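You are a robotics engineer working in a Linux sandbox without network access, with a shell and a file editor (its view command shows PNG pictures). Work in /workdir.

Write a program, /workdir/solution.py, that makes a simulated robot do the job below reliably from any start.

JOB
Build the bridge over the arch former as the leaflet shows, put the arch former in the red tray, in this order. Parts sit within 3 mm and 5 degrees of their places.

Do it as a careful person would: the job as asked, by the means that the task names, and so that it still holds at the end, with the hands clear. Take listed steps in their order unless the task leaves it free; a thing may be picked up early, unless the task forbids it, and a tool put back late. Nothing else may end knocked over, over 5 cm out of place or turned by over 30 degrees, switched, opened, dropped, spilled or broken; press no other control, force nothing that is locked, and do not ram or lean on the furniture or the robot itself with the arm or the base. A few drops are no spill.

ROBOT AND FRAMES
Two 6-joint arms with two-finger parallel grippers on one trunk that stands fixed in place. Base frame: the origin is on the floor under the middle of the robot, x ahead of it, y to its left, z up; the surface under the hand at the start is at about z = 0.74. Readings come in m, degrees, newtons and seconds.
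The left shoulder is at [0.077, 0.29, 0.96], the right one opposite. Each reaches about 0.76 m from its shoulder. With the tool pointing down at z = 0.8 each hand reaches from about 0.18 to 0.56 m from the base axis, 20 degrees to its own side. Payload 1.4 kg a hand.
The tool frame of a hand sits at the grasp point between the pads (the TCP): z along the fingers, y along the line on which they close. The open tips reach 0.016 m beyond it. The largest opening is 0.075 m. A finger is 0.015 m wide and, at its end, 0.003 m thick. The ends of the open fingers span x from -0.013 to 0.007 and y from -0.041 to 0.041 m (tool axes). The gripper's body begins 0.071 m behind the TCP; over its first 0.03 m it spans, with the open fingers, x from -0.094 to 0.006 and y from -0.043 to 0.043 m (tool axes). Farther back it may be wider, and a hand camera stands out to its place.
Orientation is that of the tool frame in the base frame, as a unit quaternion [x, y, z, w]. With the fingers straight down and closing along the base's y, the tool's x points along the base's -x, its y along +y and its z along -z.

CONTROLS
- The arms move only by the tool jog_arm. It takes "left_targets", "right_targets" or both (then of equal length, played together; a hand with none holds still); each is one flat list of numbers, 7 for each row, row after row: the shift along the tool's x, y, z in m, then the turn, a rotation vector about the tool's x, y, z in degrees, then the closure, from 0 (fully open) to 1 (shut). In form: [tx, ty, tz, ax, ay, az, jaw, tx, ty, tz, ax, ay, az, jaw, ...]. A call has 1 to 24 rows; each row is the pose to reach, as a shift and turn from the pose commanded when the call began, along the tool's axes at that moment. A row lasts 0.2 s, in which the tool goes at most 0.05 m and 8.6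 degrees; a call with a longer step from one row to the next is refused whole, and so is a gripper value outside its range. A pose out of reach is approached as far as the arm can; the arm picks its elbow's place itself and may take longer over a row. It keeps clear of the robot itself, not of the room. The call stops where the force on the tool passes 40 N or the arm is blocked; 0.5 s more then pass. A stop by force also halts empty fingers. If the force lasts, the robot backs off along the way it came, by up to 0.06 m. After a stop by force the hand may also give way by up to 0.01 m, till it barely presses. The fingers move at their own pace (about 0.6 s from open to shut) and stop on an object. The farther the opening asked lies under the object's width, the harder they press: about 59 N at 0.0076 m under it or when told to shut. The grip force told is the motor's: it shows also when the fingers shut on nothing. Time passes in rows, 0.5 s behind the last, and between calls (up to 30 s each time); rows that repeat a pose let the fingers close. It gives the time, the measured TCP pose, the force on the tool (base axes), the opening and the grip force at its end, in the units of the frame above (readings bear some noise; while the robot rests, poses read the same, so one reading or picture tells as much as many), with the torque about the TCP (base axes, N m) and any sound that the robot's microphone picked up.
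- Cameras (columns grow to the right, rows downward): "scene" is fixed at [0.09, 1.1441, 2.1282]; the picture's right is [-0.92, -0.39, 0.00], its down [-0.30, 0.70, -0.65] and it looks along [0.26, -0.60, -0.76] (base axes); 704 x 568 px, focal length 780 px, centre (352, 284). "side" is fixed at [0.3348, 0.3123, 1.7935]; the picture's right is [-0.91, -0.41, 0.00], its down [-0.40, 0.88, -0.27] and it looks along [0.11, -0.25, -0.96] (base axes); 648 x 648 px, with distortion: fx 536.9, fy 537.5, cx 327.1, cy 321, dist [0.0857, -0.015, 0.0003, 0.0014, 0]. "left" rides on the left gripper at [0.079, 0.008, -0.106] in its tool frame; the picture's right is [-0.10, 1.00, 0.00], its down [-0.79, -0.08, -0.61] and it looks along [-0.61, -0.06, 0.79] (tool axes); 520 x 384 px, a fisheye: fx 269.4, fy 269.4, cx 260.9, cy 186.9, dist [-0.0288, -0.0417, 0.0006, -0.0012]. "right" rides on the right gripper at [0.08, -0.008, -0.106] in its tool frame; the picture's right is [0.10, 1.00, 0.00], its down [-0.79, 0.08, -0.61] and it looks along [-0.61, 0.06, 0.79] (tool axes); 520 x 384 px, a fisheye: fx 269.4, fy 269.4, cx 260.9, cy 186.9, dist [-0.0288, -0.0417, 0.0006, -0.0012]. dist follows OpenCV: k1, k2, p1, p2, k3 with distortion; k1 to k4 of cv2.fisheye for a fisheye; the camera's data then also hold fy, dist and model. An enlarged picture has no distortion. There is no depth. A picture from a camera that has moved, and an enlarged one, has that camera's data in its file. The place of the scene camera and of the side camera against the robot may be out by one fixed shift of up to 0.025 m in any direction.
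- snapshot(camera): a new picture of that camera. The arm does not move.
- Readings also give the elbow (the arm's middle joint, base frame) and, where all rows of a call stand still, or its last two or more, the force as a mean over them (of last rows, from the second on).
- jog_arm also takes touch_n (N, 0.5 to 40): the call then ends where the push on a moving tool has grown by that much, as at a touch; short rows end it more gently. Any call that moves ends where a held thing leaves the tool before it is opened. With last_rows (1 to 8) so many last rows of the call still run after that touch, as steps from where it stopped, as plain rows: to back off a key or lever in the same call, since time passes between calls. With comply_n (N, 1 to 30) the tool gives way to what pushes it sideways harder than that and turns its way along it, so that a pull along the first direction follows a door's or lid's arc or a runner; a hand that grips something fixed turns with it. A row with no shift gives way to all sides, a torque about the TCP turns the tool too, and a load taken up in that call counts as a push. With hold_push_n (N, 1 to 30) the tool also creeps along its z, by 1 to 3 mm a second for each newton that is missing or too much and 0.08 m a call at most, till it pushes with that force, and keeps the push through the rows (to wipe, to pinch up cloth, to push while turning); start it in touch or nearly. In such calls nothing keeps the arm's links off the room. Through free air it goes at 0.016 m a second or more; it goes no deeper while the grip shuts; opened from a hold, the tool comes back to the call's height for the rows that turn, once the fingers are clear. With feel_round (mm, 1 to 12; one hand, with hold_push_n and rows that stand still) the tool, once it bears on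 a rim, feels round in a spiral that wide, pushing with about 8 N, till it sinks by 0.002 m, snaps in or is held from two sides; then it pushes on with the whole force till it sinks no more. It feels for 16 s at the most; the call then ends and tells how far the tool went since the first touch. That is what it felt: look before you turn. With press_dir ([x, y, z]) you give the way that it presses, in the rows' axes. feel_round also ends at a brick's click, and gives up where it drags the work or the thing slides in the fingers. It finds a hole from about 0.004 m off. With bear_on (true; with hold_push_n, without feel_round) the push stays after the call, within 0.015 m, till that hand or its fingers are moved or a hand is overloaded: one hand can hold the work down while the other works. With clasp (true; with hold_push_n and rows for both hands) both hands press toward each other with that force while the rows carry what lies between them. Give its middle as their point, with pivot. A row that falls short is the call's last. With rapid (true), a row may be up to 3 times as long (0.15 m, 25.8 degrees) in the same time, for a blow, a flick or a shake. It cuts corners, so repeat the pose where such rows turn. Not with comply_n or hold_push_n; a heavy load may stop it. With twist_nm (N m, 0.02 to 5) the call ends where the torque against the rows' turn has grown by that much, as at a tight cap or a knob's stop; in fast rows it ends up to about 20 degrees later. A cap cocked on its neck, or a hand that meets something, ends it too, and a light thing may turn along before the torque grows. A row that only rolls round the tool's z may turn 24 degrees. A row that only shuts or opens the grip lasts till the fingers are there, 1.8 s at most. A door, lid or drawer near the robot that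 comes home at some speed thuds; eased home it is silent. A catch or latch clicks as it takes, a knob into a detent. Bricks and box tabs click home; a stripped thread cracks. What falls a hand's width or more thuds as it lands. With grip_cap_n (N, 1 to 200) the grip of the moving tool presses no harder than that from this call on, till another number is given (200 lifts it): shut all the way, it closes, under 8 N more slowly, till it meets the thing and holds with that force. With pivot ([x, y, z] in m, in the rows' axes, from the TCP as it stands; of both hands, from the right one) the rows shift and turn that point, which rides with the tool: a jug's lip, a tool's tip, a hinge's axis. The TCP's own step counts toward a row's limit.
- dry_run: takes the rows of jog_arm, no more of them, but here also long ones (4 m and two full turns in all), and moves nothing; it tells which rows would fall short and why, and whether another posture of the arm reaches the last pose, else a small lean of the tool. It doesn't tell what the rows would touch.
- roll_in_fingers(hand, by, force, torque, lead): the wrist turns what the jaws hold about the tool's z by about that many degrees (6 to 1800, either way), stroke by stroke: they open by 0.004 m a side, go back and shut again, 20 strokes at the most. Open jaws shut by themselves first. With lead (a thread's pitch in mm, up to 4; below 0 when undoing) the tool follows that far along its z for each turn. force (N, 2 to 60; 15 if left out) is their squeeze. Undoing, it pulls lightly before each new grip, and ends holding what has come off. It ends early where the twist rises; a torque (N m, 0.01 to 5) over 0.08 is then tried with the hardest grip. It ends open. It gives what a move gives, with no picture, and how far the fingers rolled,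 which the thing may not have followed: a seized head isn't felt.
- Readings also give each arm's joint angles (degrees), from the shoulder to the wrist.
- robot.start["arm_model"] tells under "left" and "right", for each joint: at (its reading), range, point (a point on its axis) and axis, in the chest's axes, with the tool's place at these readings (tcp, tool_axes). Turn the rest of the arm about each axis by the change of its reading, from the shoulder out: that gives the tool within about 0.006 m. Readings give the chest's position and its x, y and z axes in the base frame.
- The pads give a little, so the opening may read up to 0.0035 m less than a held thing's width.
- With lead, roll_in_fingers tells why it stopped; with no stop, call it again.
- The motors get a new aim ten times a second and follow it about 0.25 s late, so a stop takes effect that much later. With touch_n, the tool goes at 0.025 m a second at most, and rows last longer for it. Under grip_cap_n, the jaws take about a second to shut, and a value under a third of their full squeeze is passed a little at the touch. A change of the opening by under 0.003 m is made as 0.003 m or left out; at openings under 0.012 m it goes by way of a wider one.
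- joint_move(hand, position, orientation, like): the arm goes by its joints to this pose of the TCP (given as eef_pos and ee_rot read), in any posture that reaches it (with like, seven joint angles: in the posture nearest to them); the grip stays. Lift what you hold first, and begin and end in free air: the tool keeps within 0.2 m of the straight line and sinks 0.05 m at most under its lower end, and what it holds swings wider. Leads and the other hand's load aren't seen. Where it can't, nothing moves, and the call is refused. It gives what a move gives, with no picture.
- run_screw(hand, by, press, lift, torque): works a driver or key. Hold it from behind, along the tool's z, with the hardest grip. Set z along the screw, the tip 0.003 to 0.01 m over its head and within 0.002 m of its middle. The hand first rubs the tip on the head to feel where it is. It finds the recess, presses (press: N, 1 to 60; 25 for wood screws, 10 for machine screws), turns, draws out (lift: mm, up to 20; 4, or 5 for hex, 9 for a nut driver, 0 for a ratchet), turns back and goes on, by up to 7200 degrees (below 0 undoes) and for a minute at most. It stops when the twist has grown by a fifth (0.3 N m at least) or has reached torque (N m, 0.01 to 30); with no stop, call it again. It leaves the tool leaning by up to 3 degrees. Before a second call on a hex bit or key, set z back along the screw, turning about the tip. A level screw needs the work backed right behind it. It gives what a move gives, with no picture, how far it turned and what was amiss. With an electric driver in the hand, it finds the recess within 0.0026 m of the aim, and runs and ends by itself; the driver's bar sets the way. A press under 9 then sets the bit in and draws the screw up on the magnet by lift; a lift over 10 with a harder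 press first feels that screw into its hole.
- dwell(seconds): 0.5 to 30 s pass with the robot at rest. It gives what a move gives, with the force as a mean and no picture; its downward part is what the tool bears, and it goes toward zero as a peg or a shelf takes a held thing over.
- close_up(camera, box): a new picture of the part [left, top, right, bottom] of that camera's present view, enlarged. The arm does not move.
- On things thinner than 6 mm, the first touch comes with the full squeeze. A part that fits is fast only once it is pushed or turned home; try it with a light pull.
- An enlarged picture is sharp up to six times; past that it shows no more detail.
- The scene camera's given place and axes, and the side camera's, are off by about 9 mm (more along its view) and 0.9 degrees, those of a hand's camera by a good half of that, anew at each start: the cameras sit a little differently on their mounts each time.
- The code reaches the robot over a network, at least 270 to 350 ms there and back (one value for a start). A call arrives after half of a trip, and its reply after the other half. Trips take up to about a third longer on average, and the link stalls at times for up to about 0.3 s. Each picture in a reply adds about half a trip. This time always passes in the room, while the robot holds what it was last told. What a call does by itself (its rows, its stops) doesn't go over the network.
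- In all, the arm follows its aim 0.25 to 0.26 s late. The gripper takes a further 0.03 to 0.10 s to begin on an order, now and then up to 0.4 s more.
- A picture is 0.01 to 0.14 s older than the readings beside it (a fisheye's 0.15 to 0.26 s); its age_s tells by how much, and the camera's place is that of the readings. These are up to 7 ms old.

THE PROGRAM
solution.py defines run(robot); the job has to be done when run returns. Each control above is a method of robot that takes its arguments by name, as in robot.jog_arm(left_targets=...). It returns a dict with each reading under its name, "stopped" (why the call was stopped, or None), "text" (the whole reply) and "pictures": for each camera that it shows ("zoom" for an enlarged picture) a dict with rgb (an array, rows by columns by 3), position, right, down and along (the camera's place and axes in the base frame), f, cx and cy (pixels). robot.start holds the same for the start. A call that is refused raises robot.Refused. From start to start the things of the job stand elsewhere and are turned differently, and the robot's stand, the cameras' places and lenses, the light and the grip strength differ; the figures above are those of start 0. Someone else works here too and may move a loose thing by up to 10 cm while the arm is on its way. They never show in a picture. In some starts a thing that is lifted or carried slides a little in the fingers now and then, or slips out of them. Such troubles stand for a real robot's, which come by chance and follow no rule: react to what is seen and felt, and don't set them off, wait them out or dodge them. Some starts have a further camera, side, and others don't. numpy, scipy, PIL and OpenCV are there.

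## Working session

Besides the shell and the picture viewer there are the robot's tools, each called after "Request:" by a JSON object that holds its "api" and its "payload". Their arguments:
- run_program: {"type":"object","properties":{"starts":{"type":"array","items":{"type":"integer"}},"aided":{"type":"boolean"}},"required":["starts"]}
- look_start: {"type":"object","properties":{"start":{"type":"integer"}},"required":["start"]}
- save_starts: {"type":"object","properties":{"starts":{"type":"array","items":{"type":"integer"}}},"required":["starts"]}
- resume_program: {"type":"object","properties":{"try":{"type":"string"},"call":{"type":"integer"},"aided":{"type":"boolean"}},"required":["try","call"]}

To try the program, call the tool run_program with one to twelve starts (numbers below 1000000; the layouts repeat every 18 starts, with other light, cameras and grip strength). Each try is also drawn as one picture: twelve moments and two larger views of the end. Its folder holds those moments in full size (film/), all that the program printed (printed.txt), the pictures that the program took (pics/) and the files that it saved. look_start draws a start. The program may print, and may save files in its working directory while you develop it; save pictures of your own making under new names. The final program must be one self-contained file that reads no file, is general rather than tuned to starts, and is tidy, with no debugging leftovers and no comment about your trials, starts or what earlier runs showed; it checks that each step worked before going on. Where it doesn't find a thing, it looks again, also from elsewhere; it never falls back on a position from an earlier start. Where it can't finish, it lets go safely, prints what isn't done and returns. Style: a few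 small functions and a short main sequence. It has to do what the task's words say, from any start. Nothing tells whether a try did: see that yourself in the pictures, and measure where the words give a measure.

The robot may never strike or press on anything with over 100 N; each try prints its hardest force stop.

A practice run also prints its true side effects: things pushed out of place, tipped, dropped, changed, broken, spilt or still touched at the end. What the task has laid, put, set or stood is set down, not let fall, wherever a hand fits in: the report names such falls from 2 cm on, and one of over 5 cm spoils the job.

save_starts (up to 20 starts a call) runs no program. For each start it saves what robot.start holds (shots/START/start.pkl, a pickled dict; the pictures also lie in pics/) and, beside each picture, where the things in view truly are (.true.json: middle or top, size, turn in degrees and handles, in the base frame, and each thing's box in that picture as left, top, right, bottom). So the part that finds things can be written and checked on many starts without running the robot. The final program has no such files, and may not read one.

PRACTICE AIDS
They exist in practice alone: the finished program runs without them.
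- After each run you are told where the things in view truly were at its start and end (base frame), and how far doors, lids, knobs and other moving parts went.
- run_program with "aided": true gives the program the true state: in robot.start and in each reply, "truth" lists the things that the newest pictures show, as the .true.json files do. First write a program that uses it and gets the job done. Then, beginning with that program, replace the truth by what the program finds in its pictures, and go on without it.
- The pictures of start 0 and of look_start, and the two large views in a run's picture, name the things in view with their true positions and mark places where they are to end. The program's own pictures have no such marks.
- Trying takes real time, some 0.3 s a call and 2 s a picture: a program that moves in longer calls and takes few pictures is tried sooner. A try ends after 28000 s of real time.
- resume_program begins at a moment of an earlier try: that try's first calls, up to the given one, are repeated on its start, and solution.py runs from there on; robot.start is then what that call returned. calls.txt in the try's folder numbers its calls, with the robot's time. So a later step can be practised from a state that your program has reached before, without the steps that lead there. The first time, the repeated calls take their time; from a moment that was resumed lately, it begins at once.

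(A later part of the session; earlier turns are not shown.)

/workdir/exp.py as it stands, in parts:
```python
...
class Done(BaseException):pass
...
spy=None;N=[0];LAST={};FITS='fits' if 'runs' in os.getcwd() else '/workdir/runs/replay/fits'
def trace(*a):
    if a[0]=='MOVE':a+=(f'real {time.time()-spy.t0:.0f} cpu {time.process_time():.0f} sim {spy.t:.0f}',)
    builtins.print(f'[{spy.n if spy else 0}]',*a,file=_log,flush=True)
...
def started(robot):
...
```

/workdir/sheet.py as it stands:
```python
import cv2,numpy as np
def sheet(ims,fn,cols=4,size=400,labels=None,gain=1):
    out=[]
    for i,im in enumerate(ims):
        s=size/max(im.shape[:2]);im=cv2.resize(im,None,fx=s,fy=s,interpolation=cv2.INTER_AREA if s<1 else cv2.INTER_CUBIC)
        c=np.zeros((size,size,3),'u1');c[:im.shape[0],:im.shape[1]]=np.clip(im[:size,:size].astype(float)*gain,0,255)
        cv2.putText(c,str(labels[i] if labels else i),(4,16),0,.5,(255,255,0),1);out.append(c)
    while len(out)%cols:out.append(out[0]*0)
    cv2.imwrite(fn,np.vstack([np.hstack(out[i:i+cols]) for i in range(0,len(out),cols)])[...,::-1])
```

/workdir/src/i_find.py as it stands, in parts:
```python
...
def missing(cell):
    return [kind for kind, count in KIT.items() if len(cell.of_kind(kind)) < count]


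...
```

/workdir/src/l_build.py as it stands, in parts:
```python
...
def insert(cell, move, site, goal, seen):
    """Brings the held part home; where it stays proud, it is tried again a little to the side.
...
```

Request:
{"api": "run_program", "payload": {"starts": [402,403,404,405,406,407,408,409,410,411,412,413]}}

```text
start 402: the program ran to its end; ended at 1499 s after 669 calls; force stops 0; side effects: none; picture: runs/044_start402/film.png
truly, at the start (base frame, m): abutment block middle [0.37, -0.19, 0.764], turned 85.0 degrees; abutment block middle [0.471, -0.2, 0.764], turned 140.0 degrees; arch stone middle [0.421, 0.291, 0.753], turned 106.0 degrees; arch stone middle [0.521, 0.45, 0.753], turned 93.0 degrees; arch stone middle [0.39, 0.219, 0.753], turned -32.0 degrees; arch stone middle [0.445, 0.526, 0.753], turned 87.0 degrees; arch stone middle [0.446, 0.382, 0.753], turned 6.0 degrees; arch stone middle [0.641, 0.311, 0.753], turned -11.0 degrees; keystone middle [0.572, 0.279, 0.753], turned -105.0 degrees; bridge pier middle [0.485, -0.097, 0.772], turned 22.0 degrees; bridge pier middle [0.699, -0.036, 0.772], turned 95.0 degrees; road deck middle [0.472, 0.09, 0.749], turned -85.0 degrees; model lamp post middle [0.43, -0.345, 0.77], turned 14.0 degrees; arch former middle [0.616, 0.145, 0.786], turned -13.0 degrees; red tray top [0.64, -0.285, 0.744], turned -90.0 degrees; red tray middle [0.64, -0.285, 0.752], turned -90.0 degrees
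truly, at the end (base frame, m): abutment block middle [0.63, 0.15, 0.774], turned 90.0 degrees; abutment block middle [0.63, -0.05, 0.774], turned -90.0 degrees; arch stone middle [0.63, 0.122, 0.795], turned -90.0 degrees; arch stone middle [0.629, -0.02, 0.795], turned 90.0 degrees; arch stone middle [0.628, 0.101, 0.813], turned 90.0 degrees; arch stone middle [0.63, 0.024, 0.825], turned -90.0 degrees; arch stone middle [0.63, -0.001, 0.813], turned 90.0 degrees; arch stone middle [0.63, 0.077, 0.825], turned -90.0 degrees; keystone middle [0.63, 0.05, 0.83], turned 90.0 degrees; bridge pier middle [0.63, -0.068, 0.822], turned -90.0 degrees; bridge pier middle [0.63, 0.167, 0.822], turned 90.0 degrees; road deck middle [0.631, 0.05, 0.854], turned -90.0 degrees; model lamp post middle [0.631, 0.051, 0.884], turned 133.0 degrees; arch former middle [0.626, -0.294, 0.774], turned -60.0 degrees; red tray top [0.64, -0.285, 0.744], turned -90.0 degrees
The bridge stands and the former lies in the tray.

start 403: the program ran to its end; ended at 1496 s after 723 calls; force stops 0; side effects: none; picture: runs/044_start403/film.png
truly, at the start (base frame, m): abutment block middle [0.419, -0.24, 0.764], turned -28.0 degrees; abutment block middle [0.442, -0.428, 0.764], turned -101.0 degrees; arch stone middle [0.472, 0.078, 0.753], turned -134.0 degrees; arch stone middle [0.56, 0.332, 0.753], turned 8.0 degrees; arch stone middle [0.476, 0.281, 0.753], turned -178.0 degrees; arch stone middle [0.398, 0.254, 0.753], turned -20.0 degrees; arch stone middle [0.395, 0.506, 0.753], turned 45.0 degrees; arch stone middle [0.501, 0.5, 0.753], turned -61.0 degrees; keystone middle [0.486, 0.354, 0.753], turned 121.0 degrees; bridge pier middle [0.476,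 -0.057, 0.772], turned 58.0 degrees; bridge pier middle [0.366, -0.32, 0.772], turned -164.0 degrees; road deck middle [0.396, 0.059, 0.749], turned -88.0 degrees; model lamp post middle [0.357, -0.132, 0.77], turned 30.0 degrees; arch former middle [0.689, -0.116, 0.784], turned 88.0 degrees; red tray top [0.599, -0.341, 0.744], turned 10.0 degrees; red tray middle [0.599, -0.341, 0.752], turned 10.0 degrees
truly, at the end (base frame, m): abutment block middle [0.63, -0.05, 0.774], turned -90.0 degrees; abutment block middle [0.63, 0.15, 0.774], turned 90.0 degrees; arch stone middle [0.629, -0.022, 0.796], turned 90.0 degrees; arch stone middle [0.63, 0.12, 0.794], turned 90.0 degrees; arch stone middle [0.629, 0.1, 0.813], turned -90.0 degrees; arch stone middle [0.63, -0.001, 0.813], turned 90.0 degrees; arch stone middle [0.628, 0.076, 0.825], turned -90.0 degrees; arch stone middle [0.629, 0.023, 0.825], turned -90.0 degrees; keystone middle [0.627, 0.049, 0.83], turned 90.0 degrees; bridge pier middle [0.629, 0.168, 0.822], turned 90.0 degrees; bridge pier middle [0.629, -0.067, 0.822], turned -90.0 degrees; road deck middle [0.629, 0.051, 0.854], turned -90.0 degrees; model lamp post middle [0.629, 0.05, 0.884], turned 92.0 degrees; arch former middle [0.585, -0.346, 0.774], turned -80.0 degrees; red tray top [0.599, -0.341, 0.744], turned 10.0 degrees; red tray middle [0.599, -0.341, 0.752], turned 10.0 degrees
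The bridge stands and the former lies in the tray.

start 404: the program ran to its end; ended at 1461 s after 634 calls; force stops 0; side effects: none; picture: runs/044_start404/film.png
truly, at the start (base frame, m): abutment block middle [0.444, -0.207, 0.764], turned 97.0 degrees; abutment block middle [0.366, -0.333, 0.764], turned 21.0 degrees; arch stone middle [0.478, 0.22, 0.753], turned -176.0 degrees; arch stone middle [0.419, 0.465, 0.753], turned 176.0 degrees; arch stone middle [0.366, 0.269, 0.753], turned -92.0 degrees; arch stone middle [0.543, 0.372, 0.753], turned -40.0 degrees; arch stone middle [0.364, 0.195, 0.753], turned 178.0 degrees; arch stone middle [0.578, 0.18, 0.753], turned 129.0 degrees; keystone middle [0.675, 0.043, 0.753], turned 36.0 degrees; bridge pier middle [0.45, -0.389, 0.772], turned -79.0 degrees; bridge pier middle [0.364, -0.466, 0.772], turned -116.0 degrees; road deck middle [0.375, -0.059, 0.749], turned -89.0 degrees; model lamp post middle [0.364, -0.231, 0.77], turned -93.0 degrees; arch former middle [0.564, -0.153, 0.786], turned -152.0 degrees; red tray top [0.59, -0.385, 0.744], turned -90.0 degrees; red tray middle [0.59, -0.385, 0.752], turned -90.0 degrees
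truly, at the end (base frame, m): abutment block middle [0.58, -0.15, 0.774], turned -90.0 degrees; abutment block middle [0.58, 0.05, 0.774], turned 90.0 degrees; arch stone middle [0.58, 0.001, 0.814], turned 90.0 degrees; arch stone middle [0.58, -0.101, 0.813], turned 90.0 degrees; arch stone middle [0.579, -0.12, 0.795], turned 90.0 degrees; arch stone middle [0.581, -0.076, 0.825], turned -90.0 degrees; arch stone middle [0.58, 0.021, 0.795], turned -90.0 degrees; arch stone middle [0.58, -0.023, 0.826], turned 90.0 degrees; keystone middle [0.581, -0.05, 0.83], turned 90.0 degrees; bridge pier middle [0.58, 0.067, 0.822], turned -90.0 degrees; bridge pier middle [0.579, -0.168, 0.822], turned -90.0 degrees; road deck middle [0.581, -0.05, 0.854], turned -90.0 degrees; model lamp post middle [0.581, -0.049, 0.884], turned -68.0 degrees; arch former middle [0.579, -0.38, 0.774], turned -120.0 degrees; red tray top [0.59, -0.385, 0.744], turned -90.0 degrees; red tray middle [0.59, -0.385, 0.752], turned -90.0 degrees
Setback: the abutment is not where it was seen.
The bridge stands and the former lies in the tray.

start 405: the program ran to its end; ended at 1316 s after 588 calls; force stops 0; side effects: none; picture: runs/044_start405/film.png
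truly, at the start (base frame, m): abutment block middle [0.303, -0.242, 0.764], turned -97.0 degrees; abutment block middle [0.233, -0.34, 0.764], turned 91.0 degrees; arch stone middle [0.336, 0.262, 0.753], turned 43.0 degrees; arch stone middle [0.242, 0.194, 0.753], turned 124.0 degrees; arch stone middle [0.367, 0.349, 0.753], turned -161.0 degrees; arch stone middle [0.309, 0.143, 0.753], turned -103.0 degrees; arch stone middle [0.533, 0.435, 0.753], turned -112.0 degrees; arch stone middle [0.434, 0.467, 0.753], turned 76.0 degrees; keystone middle [0.525, 0.272, 0.753], turned 0.0 degrees; bridge pier middle [0.32, -0.446, 0.772], turned 53.0 degrees; bridge pier middle [0.364, -0.321, 0.772], turned -45.0 degrees; road deck middle [0.291, -0.043, 0.749], turned -66.0 degrees; model lamp post middle [0.331, -0.375, 0.77], turned -164.0 degrees; arch former middle [0.53, 0.099, 0.786], turned 41.0 degrees; red tray top [0.49, -0.335, 0.744], turned -90.0 degrees; red tray middle [0.49, -0.335, 0.752], turned -90.0 degrees
truly, at the end (base frame, m): abutment block middle [0.48, 0.1, 0.774], turned 90.0 degrees; abutment block middle [0.48, -0.1, 0.774], turned -90.0 degrees; arch stone middle [0.48, -0.026, 0.826], turned -90.0 degrees; arch stone middle [0.48, 0.027, 0.825], turned 90.0 degrees; arch stone middle [0.479, 0.051, 0.814], turned 90.0 degrees; arch stone middle [0.48, -0.07, 0.795], turned 90.0 degrees; arch stone middle [0.48, -0.051, 0.813], turned 90.0 degrees; arch stone middle [0.48, 0.07, 0.795], turned 90.0 degrees; keystone middle [0.479, 0.0, 0.83], turned -90.0 degrees; bridge pier middle [0.479, 0.117, 0.822], turned 89.0 degrees; bridge pier middle [0.479, -0.117, 0.822], turned -90.0 degrees; road deck middle [0.479, 0.0, 0.854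], turned -90.0 degrees; model lamp post middle [0.479, 0.0, 0.884], turned 132.0 degrees; arch former middle [0.476, -0.342, 0.774], turned -60.0 degrees; red tray top [0.49, -0.335, 0.744], turned -90.0 degrees; red tray middle [0.49, -0.335, 0.752], turned -90.0 degrees
Setback: the abutment is not where it was seen.
The bridge stands and the former lies in the tray.

start 406: the program ran to its end; ended at 1380 s after 606 calls; force stops 0; side effects: none; picture: runs/044_start406/film.png
truly, at the start (base frame, m): abutment block middle [0.307, -0.256, 0.764], turned -8.0 degrees; abutment block middle [0.296, -0.382, 0.764], turned 113.0 degrees; arch stone middle [0.481, 0.377, 0.753], turned -151.0 degrees; arch stone middle [0.442, 0.224, 0.753], turned -96.0 degrees; arch stone middle [0.395, 0.307, 0.753], turned -134.0 degrees; arch stone middle [0.55, 0.328, 0.753], turned 134.0 degrees; arch stone middle [0.294, 0.216, 0.753], turned -8.0 degrees; arch stone middle [0.313, 0.439, 0.753], turned 175.0 degrees; keystone middle [0.449, 0.499, 0.753], turned 101.0 degrees; bridge pier middle [0.64, -0.172, 0.772], turned -14.0 degrees; bridge pier middle [0.404, -0.193, 0.772], turned 135.0 degrees; road deck middle [0.365, 0.016, 0.749], turned -108.0 degrees; model lamp post middle [0.373, -0.439, 0.77], turned 52.0 degrees; arch former middle [0.596, 0.11, 0.783], turned -74.0 degrees; red tray top [0.54, -0.335, 0.744], turned -90.0 degrees; red tray middle [0.54, -0.335, 0.752], turned -90.0 degrees
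truly, at the end (base frame, m): abutment block middle [0.53, -0.1, 0.774], turned -90.0 degrees; abutment block middle [0.53, 0.1, 0.774], turned 90.0 degrees; arch stone middle [0.53, -0.05, 0.813], turned -90.0 degrees; arch stone middle [0.529, -0.07, 0.794], turned 90.0 degrees; arch stone middle [0.53, 0.072, 0.795], turned -90.0 degrees; arch stone middle [0.529, -0.026, 0.825], turned 90.0 degrees; arch stone middle [0.529, 0.052, 0.814], turned -90.0 degrees; arch stone middle [0.528, 0.027, 0.825], turned 90.0 degrees; keystone middle [0.528, 0.001, 0.83], turned -90.0 degrees; bridge pier middle [0.53, -0.117, 0.822], turned 90.0 degrees; bridge pier middle [0.53, 0.118, 0.822], turned 90.0 degrees; road deck middle [0.53, 0.001, 0.854], turned -90.0 degrees; model lamp post middle [0.53, 0.0, 0.884], turned 13.0 degrees; arch former middle [0.527, -0.329, 0.774], turned -120.0 degrees; red tray top [0.54, -0.335, 0.744], turned -90.0 degrees; red tray middle [0.54, -0.335, 0.752], turned -90.0 degrees
The bridge stands and the former lies in the tray.

start 407: the program ran to its end; ended at 1424 s after 609 calls; force stops 0; side effects: none; picture: runs/044_start407/film.png
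truly, at the start (base frame, m): abutment block middle [0.373, -0.353, 0.764], turned 7.0 degrees; abutment block middle [0.447, -0.255, 0.764], turned 81.0 degrees; arch stone middle [0.492, 0.264, 0.753], turned 73.0 degrees; arch stone middle [0.454, 0.091, 0.753], turned 166.0 degrees; arch stone middle [0.686, 0.212, 0.753], turned 18.0 degrees; arch stone middle [0.396, 0.342, 0.753], turned 172.0 degrees; arch stone middle [0.551, 0.394, 0.753], turned 90.0 degrees; arch stone middle [0.532, 0.198, 0.753], turned -46.0 degrees; keystone middle [0.44, -0.095, 0.753], turned -37.0 degrees; bridge pier middle [0.321, -0.155, 0.772], turned -175.0 degrees; bridge pier middle [0.348, -0.276, 0.772], turned -17.0 degrees; road deck middle [0.375, -0.05, 0.749], turned -90.0 degrees; model lamp post middle [0.346, -0.453, 0.77], turned -32.0 degrees; arch former middle [0.589, 0.024, 0.786], turned -15.0 degrees; red tray top [0.59, -0.385, 0.744], turned -90.0 degrees; red tray middle [0.59, -0.385, 0.752], turned -90.0 degrees
truly, at the end (base frame, m): abutment block middle [0.58, 0.05, 0.774], turned 90.0 degrees; abutment block middle [0.58, -0.15, 0.774], turned -90.0 degrees; arch stone middle [0.58, -0.101, 0.813], turned 90.0 degrees; arch stone middle [0.58, -0.12, 0.795], turned 90.0 degrees; arch stone middle [0.579, -0.023, 0.826], turned -90.0 degrees; arch stone middle [0.581, 0.021, 0.795], turned -90.0 degrees; arch stone middle [0.58, 0.001, 0.814], turned 90.0 degrees; arch stone middle [0.58, -0.076, 0.825], turned -90.0 degrees; keystone middle [0.58, -0.05, 0.83], turned 90.0 degrees; bridge pier middle [0.58, 0.067, 0.822], turned -90.0 degrees; bridge pier middle [0.579, -0.167, 0.822], turned -90.0 degrees; road deck middle [0.58, -0.05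, 0.854], turned -90.0 degrees; model lamp post middle [0.58, -0.049, 0.884], turned -162.0 degrees; arch former middle [0.577, -0.378, 0.774], turned -120.0 degrees; red tray top [0.59, -0.385, 0.744], turned -90.0 degrees; red tray middle [0.59, -0.385, 0.752], turned -90.0 degrees
Setback: the abutment is not where it was seen.
The bridge stands and the former lies in the tray.

start 408: the program ran to its end; ended at 1241 s after 568 calls; force stops 0; side effects: none; picture: runs/044_start408/film.png
truly, at the start (base frame, m): abutment block middle [0.32, -0.486, 0.764], turned 118.0 degrees; abutment block middle [0.314, -0.297, 0.764], turned 72.0 degrees; arch stone middle [0.401, 0.238, 0.753], turned -146.0 degrees; arch stone middle [0.62, 0.328, 0.753], turned 163.0 degrees; arch stone middle [0.371, 0.127, 0.753], turned 154.0 degrees; arch stone middle [0.378, -0.027, 0.753], turned -30.0 degrees; arch stone middle [0.408, 0.317, 0.753], turned -130.0 degrees; arch stone middle [0.574, 0.226, 0.753], turned 136.0 degrees; keystone middle [0.295, 0.363, 0.753], turned 37.0 degrees; bridge pier middle [0.408, -0.139, 0.772], turned 63.0 degrees; bridge pier middle [0.282, -0.188, 0.772], turned -32.0 degrees; road deck middle [0.298, 0.013, 0.749], turned -89.0 degrees; model lamp post middle [0.404, -0.193, 0.77], turned 110.0 degrees; arch former middle [0.567, -0.109, 0.786], turned -164.0 degrees; red tray top [0.502, -0.374, 0.744], turned 120.0 degrees; red tray middle [0.502, -0.374, 0.752], turned 120.0 degrees
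truly, at the end (base frame, m): abutment block middle [0.53, -0.1, 0.774], turned -90.0 degrees; abutment block middle [0.53, 0.1, 0.774], turned 90.0 degrees; arch stone middle [0.531, 0.051, 0.814], turned -90.0 degrees; arch stone middle [0.53, -0.027, 0.825], turned 90.0 degrees; arch stone middle [0.531, -0.051, 0.814], turned 90.0 degrees; arch stone middle [0.53, -0.07, 0.795], turned -90.0 degrees; arch stone middle [0.53, 0.07, 0.795], turned -90.0 degrees; arch stone middle [0.53, 0.027, 0.826], turned 90.0 degrees; keystone middle [0.531, 0.0, 0.83], turned 90.0 degrees; bridge pier middle [0.53, 0.118, 0.822], turned 89.0 degrees; bridge pier middle [0.53, -0.118, 0.822], turned -90.0 degrees; road deck middle [0.53, 0.0, 0.854], turned -90.0 degrees; model lamp post middle [0.531, 0.0, 0.884], turned 174.0 degrees; arch former middle [0.494, -0.361, 0.774], turned -150.0 degrees; red tray top [0.502, -0.374, 0.744], turned 120.0 degrees; red tray middle [0.502, -0.374, 0.752], turned 120.0 degrees
The bridge stands and the former lies in the tray.

start 409: the program ran to its end; ended at 1542 s after 663 calls; force stops 0; side effects: none; picture: runs/044_start409/film.png
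truly, at the start (base frame, m): abutment block middle [0.359, -0.332, 0.764], turned 64.0 degrees; abutment block middle [0.483, -0.525, 0.764], turned 16.0 degrees; arch stone middle [0.607, 0.283, 0.753], turned 128.0 degrees; arch stone middle [0.361, 0.217, 0.753], turned 73.0 degrees; arch stone middle [0.622, 0.172, 0.753], turned 87.0 degrees; arch stone middle [0.667, 0.113, 0.753], turned -31.0 degrees; arch stone middle [0.396, 0.108, 0.753], turned 128.0 degrees; arch stone middle [0.515, 0.275, 0.753], turned 172.0 degrees; keystone middle [0.379, 0.3, 0.753], turned 129.0 degrees; bridge pier middle [0.447, -0.349, 0.772], turned -170.0 degrees; bridge pier middle [0.585, -0.242, 0.772], turned 103.0 degrees; road deck middle [0.347, -0.082, 0.749], turned -90.0 degrees; model lamp post middle [0.475, -0.286, 0.77], turned -130.0 degrees; arch former middle [0.418, -0.138, 0.785], turned -112.0 degrees; red tray top [0.59, -0.385, 0.744], turned -90.0 degrees; red tray middle [0.59, -0.385, 0.752], turned -90.0 degrees
truly, at the end (base frame, m): abutment block middle [0.58, 0.05, 0.774], turned 90.0 degrees; abutment block middle [0.58, -0.15, 0.774], turned -90.0 degrees; arch stone middle [0.581, 0.002, 0.814], turned 90.0 degrees; arch stone middle [0.582, 0.021, 0.795], turned 90.0 degrees; arch stone middle [0.581, -0.023, 0.825], turned 90.0 degrees; arch stone middle [0.581, -0.076, 0.825], turned -90.0 degrees; arch stone middle [0.581, -0.12, 0.795], turned -90.0 degrees; arch stone middle [0.579, -0.101, 0.813], turned 90.0 degrees; keystone middle [0.581, -0.05, 0.829], turned 90.0 degrees; bridge pier middle [0.581, -0.167, 0.822], turned -90.0 degrees; bridge pier middle [0.58, 0.068, 0.822], turned 90.0 degrees; road deck middle [0.58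, -0.05, 0.854], turned -90.0 degrees; model lamp post middle [0.581, -0.05, 0.884], turned 175.0 degrees; arch former middle [0.576, -0.378, 0.774], turned -120.0 degrees; red tray top [0.59, -0.385, 0.744], turned -90.0 degrees; red tray middle [0.59, -0.385, 0.752], turned -90.0 degrees
Setback: the stone is not where it was seen.
The bridge stands and the former lies in the tray.

start 410: the program ran to its end; ended at 1503 s after 701 calls; force stops 0; side effects: none; picture: runs/044_start410/film.png
truly, at the start (base frame, m): abutment block middle [0.431, -0.379, 0.764], turned -124.0 degrees; abutment block middle [0.362, -0.516, 0.764], turned -103.0 degrees; arch stone middle [0.534, 0.256, 0.753], turned -106.0 degrees; arch stone middle [0.443, 0.279, 0.753], turned 6.0 degrees; arch stone middle [0.479, 0.147, 0.753], turned -147.0 degrees; arch stone middle [0.467, 0.399, 0.753], turned 161.0 degrees; arch stone middle [0.607, 0.139, 0.753], turned 17.0 degrees; arch stone middle [0.625, 0.22, 0.753], turned -64.0 degrees; keystone middle [0.329, 0.155, 0.753], turned -106.0 degrees; bridge pier middle [0.461, -0.252, 0.772], turned 154.0 degrees; bridge pier middle [0.366, -0.298, 0.772], turned 63.0 degrees; road deck middle [0.365, -0.099, 0.749], turned -94.0 degrees; model lamp post middle [0.532, -0.222, 0.77], turned 126.0 degrees; arch former middle [0.517, 0.025, 0.786], turned -178.0 degrees; red tray top [0.59, -0.385, 0.744], turned -90.0 degrees; red tray middle [0.59, -0.385, 0.752], turned -90.0 degrees
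truly, at the end (base frame, m): abutment block middle [0.58, -0.15, 0.774], turned -90.0 degrees; abutment block middle [0.58, 0.05, 0.774], turned 90.0 degrees; arch stone middle [0.58, -0.1, 0.813], turned -90.0 degrees; arch stone middle [0.58, 0.021, 0.795], turned 90.0 degrees; arch stone middle [0.58, -0.12, 0.795], turned 90.0 degrees; arch stone middle [0.579, 0.001, 0.814], turned 90.0 degrees; arch stone middle [0.579, -0.023, 0.826], turned -90.0 degrees; arch stone middle [0.579, -0.076, 0.825], turned 90.0 degrees; keystone middle [0.579, -0.05, 0.83], turned -90.0 degrees; bridge pier middle [0.58, 0.068, 0.822], turned 90.0 degrees; bridge pier middle [0.58, -0.167, 0.822], turned 90.0 degrees; road deck middle [0.579, -0.049, 0.854], turned -90.0 degrees; model lamp post middle [0.579, -0.05, 0.884], turned 65.0 degrees; arch former middle [0.577, -0.394, 0.774], turned -60.0 degrees; red tray top [0.59, -0.385, 0.744], turned -90.0 degrees; red tray middle [0.59, -0.385, 0.752], turned -90.0 degrees
The bridge stands and the former lies in the tray.

start 411: the program ran to its end; ended at 1450 s after 649 calls; force stops 0; side effects: none; picture: runs/044_start411/film.png
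truly, at the start (base frame, m): abutment block middle [0.392, -0.176, 0.764], turned 125.0 degrees; abutment block middle [0.403, -0.367, 0.764], turned -129.0 degrees; arch stone middle [0.428, 0.367, 0.753], turned 20.0 degrees; arch stone middle [0.454, 0.159, 0.753], turned -74.0 degrees; arch stone middle [0.54, 0.509, 0.753], turned -61.0 degrees; arch stone middle [0.691, 0.355, 0.753], turned 139.0 degrees; arch stone middle [0.511, 0.304, 0.753], turned 18.0 degrees; arch stone middle [0.459, 0.476, 0.753], turned -126.0 degrees; keystone middle [0.363, 0.261, 0.753], turned -123.0 degrees; bridge pier middle [0.337, -0.281, 0.772], turned 61.0 degrees; bridge pier middle [0.466, -0.179, 0.772], turned -1.0 degrees; road deck middle [0.351, 0.05, 0.749], turned 102.0 degrees; model lamp post middle [0.321, -0.341, 0.77], turned -32.0 degrees; arch former middle [0.538, -0.021, 0.786], turned 129.0 degrees; red tray top [0.59, -0.285, 0.744], turned -90.0 degrees; red tray middle [0.59, -0.285, 0.752], turned -90.0 degrees
truly, at the end (base frame, m): abutment block middle [0.58, 0.15, 0.774], turned 90.0 degrees; abutment block middle [0.58, -0.05, 0.774], turned -90.0 degrees; arch stone middle [0.581, -0.02, 0.795], turned -90.0 degrees; arch stone middle [0.578, 0.077, 0.826], turned -90.0 degrees; arch stone middle [0.58, 0.101, 0.814], turned -90.0 degrees; arch stone middle [0.581, 0.024, 0.825], turned 90.0 degrees; arch stone middle [0.58, 0.121, 0.795], turned 90.0 degrees; arch stone middle [0.581, -0.001, 0.813], turned -90.0 degrees; keystone middle [0.58, 0.05, 0.83], turned 90.0 degrees; bridge pier middle [0.58, -0.067, 0.822], turned 90.0 degrees; bridge pier middle [0.581, 0.168, 0.822], turned 90.0 degrees; road deck middle [0.581, 0.05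, 0.854], turned 90.0 degrees; model lamp post middle [0.582, 0.05, 0.884], turned -36.0 degrees; arch former middle [0.576, -0.279, 0.774], turned -120.0 degrees; red tray top [0.59, -0.285, 0.744], turned -90.0 degrees; red tray middle [0.59, -0.285, 0.752], turned -90.0 degrees
The bridge stands and the former lies in the tray.

start 412: the program did not end by itself; ended at 277 s after 94 calls; force stops 0; side effects: none; picture: runs/044_start412/film.png
truly, at the start (base frame, m): abutment block middle [0.465, -0.092, 0.764], turned -161.0 degrees; abutment block middle [0.381, -0.176, 0.764], turned 47.0 degrees; arch stone middle [0.658, 0.11, 0.753], turned 126.0 degrees; arch stone middle [0.599, 0.249, 0.753], turned -69.0 degrees; arch stone middle [0.362, 0.294, 0.753], turned 36.0 degrees; arch stone middle [0.532, 0.319, 0.753], turned 140.0 degrees; arch stone middle [0.306, 0.373, 0.753], turned 103.0 degrees; arch stone middle [0.591, 0.405, 0.753], turned -39.0 degrees; keystone middle [0.427, 0.339, 0.753], turned -176.0 degrees; bridge pier middle [0.415, -0.27, 0.772], turned -32.0 degrees; bridge pier middle [0.29, -0.161, 0.772], turned -22.0 degrees; road deck middle [0.325, 0.086, 0.749], turned -64.0 degrees; model lamp post middle [0.342, -0.295, 0.77], turned 145.0 degrees; arch former middle [0.513, 0.006, 0.786], turned -180.0 degrees; red tray top [0.54, -0.235, 0.744], turned -90.0 degrees; red tray middle [0.54, -0.235, 0.752], turned -90.0 degrees
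truly, at the end (base frame, m): abutment block middle [0.465, -0.092, 0.764], turned -161.0 degrees; abutment block middle [0.381, -0.176, 0.764], turned 47.0 degrees; arch stone middle [0.658, 0.11, 0.753], turned 126.0 degrees; arch stone middle [0.599, 0.249, 0.753], turned -69.0 degrees; arch stone middle [0.362, 0.294, 0.753], turned 36.0 degrees; arch stone middle [0.532, 0.319, 0.753], turned 140.0 degrees; arch stone middle [0.306, 0.373, 0.753], turned 103.0 degrees; arch stone middle [0.591, 0.405, 0.753], turned -39.0 degrees; keystone middle [0.427, 0.339, 0.753], turned -176.0 degrees; bridge pier middle [0.415, -0.27, 0.772], turned -32.0 degrees; bridge pier middle [0.29, -0.161, 0.772], turned -22.0 degrees; road deck middle [0.325, 0.086, 0.749], turned -64.0 degrees; model lamp post middle [0.342, -0.295, 0.77], turned 145.0 degrees; arch former middle [0.513, 0.006, 0.786], turned -180.0 degrees; red tray top [0.54, -0.235, 0.744], turned -90.0 degrees; leaflet middle [0.812, 0.056, 0.873], turned -92.0 degrees

start 413: the program ran to its end; ended at 1371 s after 591 calls; force stops 0; side effects: none; picture: runs/044_start413/film.png
truly, at the start (base frame, m): abutment block middle [0.394, -0.312, 0.764], turned -119.0 degrees; abutment block middle [0.318, -0.45, 0.764], turned -124.0 degrees; arch stone middle [0.602, 0.211, 0.753], turned 169.0 degrees; arch stone middle [0.493, 0.439, 0.753], turned 6.0 degrees; arch stone middle [0.38, 0.155, 0.753], turned 118.0 degrees; arch stone middle [0.314, 0.237, 0.753], turned -97.0 degrees; arch stone middle [0.371, 0.011, 0.753], turned -178.0 degrees; arch stone middle [0.445, 0.348, 0.753], turned -101.0 degrees; keystone middle [0.596, 0.304, 0.753], turned 114.0 degrees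; bridge pier middle [0.393, -0.381, 0.772], turned -92.0 degrees; bridge pier middle [0.339, -0.184, 0.772], turned 157.0 degrees; road deck middle [0.309, 0.013, 0.749], turned -89.0 degrees; model lamp post middle [0.577, -0.178, 0.77], turned 51.0 degrees; arch former middle [0.502, 0.063, 0.786], turned -116.0 degrees; red tray top [0.54, -0.335, 0.744], turned -90.0 degrees; red tray middle [0.54, -0.335, 0.752], turned -90.0 degrees
truly, at the end (base frame, m): abutment block middle [0.53, -0.1, 0.774], turned -90.0 degrees; abutment block middle [0.53, 0.1, 0.774], turned 90.0 degrees; arch stone middle [0.53, -0.027, 0.825], turned 90.0 degrees; arch stone middle [0.53, 0.026, 0.825], turned -90.0 degrees; arch stone middle [0.53, -0.071, 0.795], turned -90.0 degrees; arch stone middle [0.53, 0.071, 0.795], turned 90.0 degrees; arch stone middle [0.53, -0.051, 0.814], turned -90.0 degrees; arch stone middle [0.53, 0.051, 0.813], turned 90.0 degrees; keystone middle [0.529, 0.0, 0.83], turned 90.0 degrees; bridge pier middle [0.53, -0.118, 0.822], turned -90.0 degrees; bridge pier middle [0.53, 0.117, 0.822], turned -90.0 degrees; road deck middle [0.531, -0.001, 0.854], turned 90.0 degrees; model lamp post middle [0.531, 0.0, 0.884], turned 58.0 degrees; arch former middle [0.53, -0.343, 0.774], turned -60.0 degrees; red tray top [0.54, -0.335, 0.744], turned -90.0 degrees; red tray middle [0.54, -0.335, 0.752], turned -90.0 degrees
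The bridge stands and the former lies in the tray.
```

```bash
cd /workdir; ls -la runs/044_start412 runs/044_start412/pics | head -24; echo; cat runs/044_start412/printed.txt | tail -20; tail -8 runs/044_start412/calls.txt | cut -c1-260; ls -la --time-style=full-iso runs/044_start412/pics | tail -4; ls -la --time-style=full-iso runs/044_start41[13]/film.png; free -m; nproc; cat /sys/fs/cgroup/memory.max /sys/fs/cgroup/memory.peak /sys/fs/cgroup/memory.events 2>/dev/null; dmesg 2>/dev/null | tail -5; cat endm.py; cat /tmp/m.py | head -12
```

```text
runs/044_start412:
total 1348
drwxr-xr-x   4 agent agent    4096 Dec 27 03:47 .
drwxr-xr-x 187 agent agent    4096 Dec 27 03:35 ..
-rw-r--r--   1 agent agent    1763 Jan  1  1970 calls.txt
drwxr-xr-x   2 agent agent    4096 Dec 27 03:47 film
-rw-r--r--   1 agent agent 1264553 Jan  1  1970 film.png
drwxr-xr-x   2 agent agent    4096 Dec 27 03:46 pics
-rw-r--r--   1 agent agent       0 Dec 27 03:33 printed.txt
-rw-r--r--   1 agent agent   93308 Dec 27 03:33 solution.py

runs/044_start412/pics:
total 18784
drwxr-xr-x 2 agent agent   4096 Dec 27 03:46 .
drwxr-xr-x 4 agent agent   4096 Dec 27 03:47 ..
-rw-r--r-- 1 agent agent    275 Jan  1  1970 000_left.json
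-rw-r--r-- 1 agent agent 297228 Jan  1  1970 000_left.png
-rw-r--r-- 1 agent agent    274 Jan  1  1970 000_right.json
-rw-r--r-- 1 agent agent 299840 Jan  1  1970 000_right.png
-rw-r--r-- 1 agent agent    197 Jan  1  1970 000_scene.json
-rw-r--r-- 1 agent agent 606230 Jan  1  1970 000_scene.png
-rw-r--r-- 1 agent agent    275 Jan  1  1970 000_side.json
-rw-r--r-- 1 agent agent 527983 Jan  1  1970 000_side.png
-rw-r--r-- 1 agent agent    275 Jan  1  1970 002_left.json

87 228.2 s close_up
88 233.3 s jog_arm
89 267.1 s jog_arm
90 267.5 s close_up
91 271.8 s jog_arm
92 272.1 s close_up
93 276.3 s jog_arm
94 276.7 s close_up
-rw-r--r-- 1 agent agent    198 1970-01-01 00:00:00.000000000 +0000 118_zoom.json
-rw-r--r-- 1 agent agent 368801 1970-01-01 00:00:00.000000000 +0000 118_zoom.png
-rw-r--r-- 1 agent agent    196 1970-01-01 00:00:00.000000000 +0000 120_zoom.json
-rw-r--r-- 1 agent agent 389900 1970-01-01 00:00:00.000000000 +0000 120_zoom.png
-rw-r--r-- 1 agent agent 1209510 1970-01-01 00:00:00.000000000 +0000 runs/044_start411/film.png
-rw-r--r-- 1 agent agent 1302957 1970-01-01 00:00:00.000000000 +0000 runs/044_start413/film.png
               total        used        free      shared  buff/cache   available
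Mem:            3984         428        3379          13         464        3555
Swap:              0           0           0
2
# worst distance of the end truth (mm, as reported) from the nominal places
import numpy as np
from exp import *
NOM={}
for s in SITES[1:]:NOM.setdefault(s.kind,[]).append(apply(s.T,SHAPES[s.kind].middle)/MM+[0,0,756])
NOM['abutment']=[np.array([0,100*s,774.]) for s in(1,-1)];NOM['pier']=[np.array([0,117.4*s,822.]) for s in(1,-1)];NOM['deck']=[np.array([0,0,854.])];NOM['lamp']=[np.array([0,0,884.])]
def worst(o,rows):
    K=['abutment']*2+['stone']*6+['keystone']+['pier']*2+['deck','lamp'];out=[]
    for k,p in zip(K,rows):
        d=min((np.array(p)-[*o,0]-n for n in NOM[k]),key=np.linalg.norm);out.append((round(float(np.linalg.norm(d)),1),k,d.round(1).tolist()))
    return sorted(out)[::-1][:2]
from endm import *
print([n.round(1).tolist() for n in NOM['stone']+NOM['keystone']])
R={252:((580,50),"580,150,774 580,-50,774 580,-20,795 580,122,795 580,24,825 581,102,814 580,77,825 581,0,813 581,51,829 580,-67,822 580,168,822 581,51,854 580,50,884"),
253:((530,50),"530,150,774 530,-50,774 529,-22,795 529,-1,813 529,122,796 528,102,813 530,77,824 528,23,825 532,50,828 530,167,822 530,-67,822 530,50,854 530,50,884"),
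254:((530,-200),"530,-300,774 530,-100,774 529,-226,825 531,-129,795 530,-250,813 530,-149,814 529,-173,826 529,-270,794 530,-199,831 530,-82,822 529,-317,822 529,-199,854 528,-199,884"),
255:((530,50),"530,150,774 530,-50,774 530,-20,795 530,-1,813 530,121,795 529,24,825 530,101,814 529,77,825 529,50,829 530,167,822 530,-68,822 531,50,854 531,50,884"),
256:((530,50),"530,-50,774 530,150,774 531,101,814 531,-20,795 530,121,795 530,77,825 529,24,825 531,-1,813 530,50,830 530,-68,822 530,167,822 529,49,854 530,49,884"),
257:((630,0),"630,-100,774 630,100,774 630,-27,825 629,-51,813 630,27,825 630,71,795 630,-71,795 631,51,814 630,0,830 629,117,822 630,-117,822 630,-1,854 631,-1,884"),
258:((630,50),"630,150,774 630,-50,774 631,121,795 630,-20,795 629,0,813 630,24,825 630,101,814 630,77,825 630,50,830 630,167,822 629,-68,822 631,50,854 631,50,884"),
259:((630,50),"630,-50,774 630,150,774 629,-20,795 631,121,795 630,77,825 629,-1,813 630,101,813 631,23,825 630,50,830 630,168,822 629,-67,822 630,50,854 630,50,884"),
260:((580,-50),"580,-150,774 580,50,774 580,21,795 581,-101,814 579,-121,795 580,-77,825 581,1,814 580,-23,825 580,-50,830 580,67,822 580,-168,822 579,-50,854 579,-50,884"),
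261:((480,0),"480,-100,774 480,100,774 479,-27,825 480,26,825 479,51,813 480,-71,795 481,-51,813 479,70,795 480,0,830 479,-117,822 480,117,822 480,-1,854 480,0,884")}
```

View /workdir/runs/044_start412/film.png

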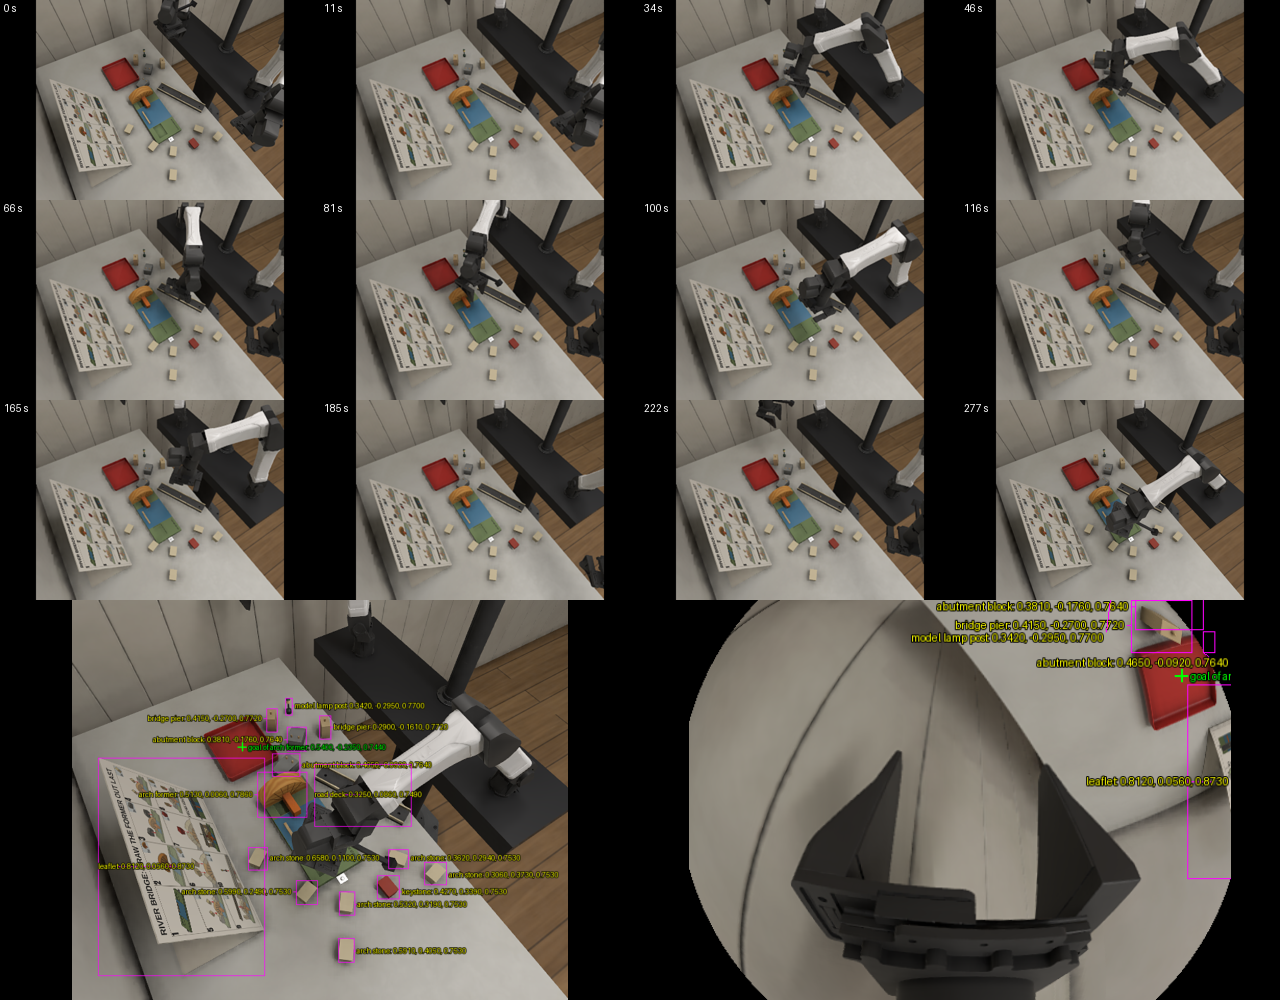

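```bash
cd /workdir && cat > solution.py <<'EOF'
import sys;sys.path.insert(0,'/workdir')
import exp,resource
from exp import *
def run(robot):
    o=exp.identify
    def identify(cell,views,thorough,leaning=()):
        o(cell,views,thorough,leaning)
        trace('IDENTIFY',len(views),thorough,leaning,missing(cell),'rss',resource.getrusage(resource.RUSAGE_SELF).ru_maxrss//1024,'cpu',round(time.process_time()))
        if time.time()-exp.spy.t0>480:raise Done('time')
    exp.identify=identify;exp.LIMIT=125
    try:started(robot)
    except (Exception,Done): trace('CRASH',traceback.format_exc()[-200:])
EOF
```

```text
(no output)
```

Request:
{"api": "run_program", "payload": {"starts": [412], "aided": true}}

```text
start 412: the program ran to its end; ended at 130 s after 62 calls; force stops 0; side effects: none; picture: runs/045_start412/film.png
truly, at the start (base frame, m): abutment block middle [0.465, -0.092, 0.764], turned -161.0 degrees; abutment block middle [0.381, -0.176, 0.764], turned 47.0 degrees; arch stone middle [0.658, 0.11, 0.753], turned 126.0 degrees; arch stone middle [0.599, 0.249, 0.753], turned -69.0 degrees; arch stone middle [0.362, 0.294, 0.753], turned 36.0 degrees; arch stone middle [0.532, 0.319, 0.753], turned 140.0 degrees; arch stone middle [0.306, 0.373, 0.753], turned 103.0 degrees; arch stone middle [0.591, 0.405, 0.753], turned -39.0 degrees; keystone middle [0.427, 0.339, 0.753], turned -176.0 degrees; bridge pier middle [0.415, -0.27, 0.772], turned -32.0 degrees; bridge pier middle [0.29, -0.161, 0.772], turned -22.0 degrees; road deck middle [0.325, 0.086, 0.749], turned -64.0 degrees; model lamp post middle [0.342, -0.295, 0.77], turned 145.0 degrees; arch former middle [0.513, 0.006, 0.786], turned -180.0 degrees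; red tray top [0.54, -0.235, 0.744], turned -90.0 degrees; red tray middle [0.54, -0.235, 0.752], turned -90.0 degrees
truly, at the end (base frame, m): abutment block middle [0.465, -0.092, 0.764], turned -161.0 degrees; abutment block middle [0.381, -0.176, 0.764], turned 47.0 degrees; arch stone middle [0.658, 0.11, 0.753], turned 126.0 degrees; arch stone middle [0.599, 0.249, 0.753], turned -69.0 degrees; arch stone middle [0.362, 0.294, 0.753], turned 36.0 degrees; arch stone middle [0.532, 0.319, 0.753], turned 140.0 degrees; arch stone middle [0.306, 0.373, 0.753], turned 103.0 degrees; arch stone middle [0.591, 0.405, 0.753], turned -39.0 degrees; keystone middle [0.427, 0.339, 0.753], turned -176.0 degrees; bridge pier middle [0.415, -0.27, 0.772], turned -32.0 degrees; bridge pier middle [0.29, -0.161, 0.772], turned -22.0 degrees; road deck middle [0.325, 0.086, 0.749], turned -64.0 degrees; model lamp post middle [0.342, -0.295, 0.77], turned 145.0 degrees; arch former middle [0.513, 0.006, 0.786], turned -180.0 degrees; red tray top [0.54, -0.235, 0.744], turned -90.0 degrees; red tray middle [0.54, -0.235, 0.752], turned -90.0 degrees
```

```bash
cd /workdir && cp old/solution_044.py solution.py && grep -v 'found' runs/045_start412/log.txt | cut -c1-220 | tail -32; grep found runs/045_start412/log.txt | cut -c1-60 | sed -n 3,19p
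```

```text
[6] finger 0.75
[8] finger 0.74
[13]    #2 plate plate 0.79 389 [-0.43  0.77 -2.89  0.44  0.4   0.04]
[15]    #3 plate plate 0.80 451 [-0.16 -1.5   0.41  0.15  0.18 -0.14]
[17] restless [ 0.49 -0.83  0.13  0.04  0.07 -0.02]
[18]    #4 plate plate 0.69 447 [-0.45 -0.41 -1.71  0.55  0.25 -0.1 ]
[20]    #5 plate plate 0.77 444 [ 0.2  -0.34  0.61 -0.22  0.32  0.04]
[22]    #6 plate plate 0.83 548 [-2.12  1.83 -2.5   0.06  0.52  0.08]
[24]    #7 plate plate 0.73 432 [-0.71 -0.58 -0.45 -0.1   0.21 -0.2 ]
[24] errors [-14.82  15.44   1.63   0.24  -1.11   0.15  -2.     1.01  -2.98   0.     0.06   0.05   0.3    0.2    0.    11.54  -2.49 -10.81   0.05  -0.22  -0.15] [-7.51 -3.74 -0.75]
[26] finger 0.72
[28] finger 0.76
[33]    #9 plate plate 0.70 380 [-2.37 -3.26 -0.37  0.62  0.35  0.23]
[35]    #10 plate plate 0.69 485 [-0.87  0.11  1.54  0.41  0.32  0.31]
[37]    #11 plate plate 0.57 456 [ 0.29 -0.43 -0.66  0.16 -0.31 -0.04]
[39]    #12 plate plate 0.65 439 [-0.77 -0.15  0.11  0.02  0.38 -0.03]
[41]    #13 plate plate 0.75 533 [ 0.09 -2.21 -0.65  0.13  0.4  -0.08]
[43]    #14 plate plate 0.70 418 [-0.58  0.79  0.29  0.22  0.34  0.07]
[43] errors [-16.39  10.68  -0.12  -0.23  -0.73  -0.72   1.18   0.98  -0.83   0.     0.09  -0.02   0.37   0.31   0.    -2.2   -5.72  -1.94   0.06  -0.05   0.02] [-0.02  4.85 -3.31]
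[47] LAG [-1.34 -2.29  0.15  0.08  0.34  0.17] 9 [10. 25. 85. 57. 92. 13.]
[54] LAG [-0.93  0.64  2.    0.15 -0.07  0.01] 19 [48. 24. 84. 69. 93. 48.]
[62] IDENTIFY 8 False () [] rss 270 cpu 28
[62] SURVEY plate [531. 100.] trim [-8. -4. -1.] [-0.  5. -3.] tray 4/1 deck 5/0 form 5/1 abut 5/1 abut 3/1 pier 2/1 pier 4/0 keys 4/0 ston 4/1 ston 3/1 ston 3/3 ston 3/4 ston 4/3 ston 4/3 lamp 3/9
[62]    #15 found 0.66 tray 0.52 281 [ 1.27  1.19 -0.27  0.0
[62]    #16 found 0.79 deck 0.82 311 [ 2.32 -5.63 -0.16  0.1
[62]    #17 found 0.86 former 0.90 87 [ 0.95 -1.6  -0.73 -0.
[62]    #18 found 0.69 abutment 0.58 149 [-0.74  1.08 -0.39 
[62]    #19 found 0.65 abutment 0.60 149 [-0.61 -0.26 -0.04 
[62]    #20 found 0.71 pier 0.63 88 [-0.63  1.53 -0.11 -0.01
[62]    #21 found 0.68 pier 0.58 103 [-0.3  -1.71 -0.11 -0.0
[62]    #22 found 0.82 keystone 0.90 39 [-1.27  1.32 -0.   -
[62]    #23 found 0.84 stone 0.83 25 [-0.18 -0.91 -0.05  0.0
[62]    #24 found 0.75 stone 0.74 35 [-0.06 -1.06 -0.03  0.0
[62]    #25 found 0.72 stone 0.71 26 [ 0.28  1.13  0.1   0. 
[62]    #26 found 0.71 stone 0.76 21 [-0.69  0.28 -0.06 -0.0
[62]    #27 found 0.69 stone 0.66 34 [ 0.97 -0.5   0.07  0.0
[62]    #28 found 0.64 stone 0.71 17 [-0.55  1.55 -0.   -0.0
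[62]    #29 found 0.57 lamp 0.67 74 [-0.54  1.09 -0.18  0.  
```

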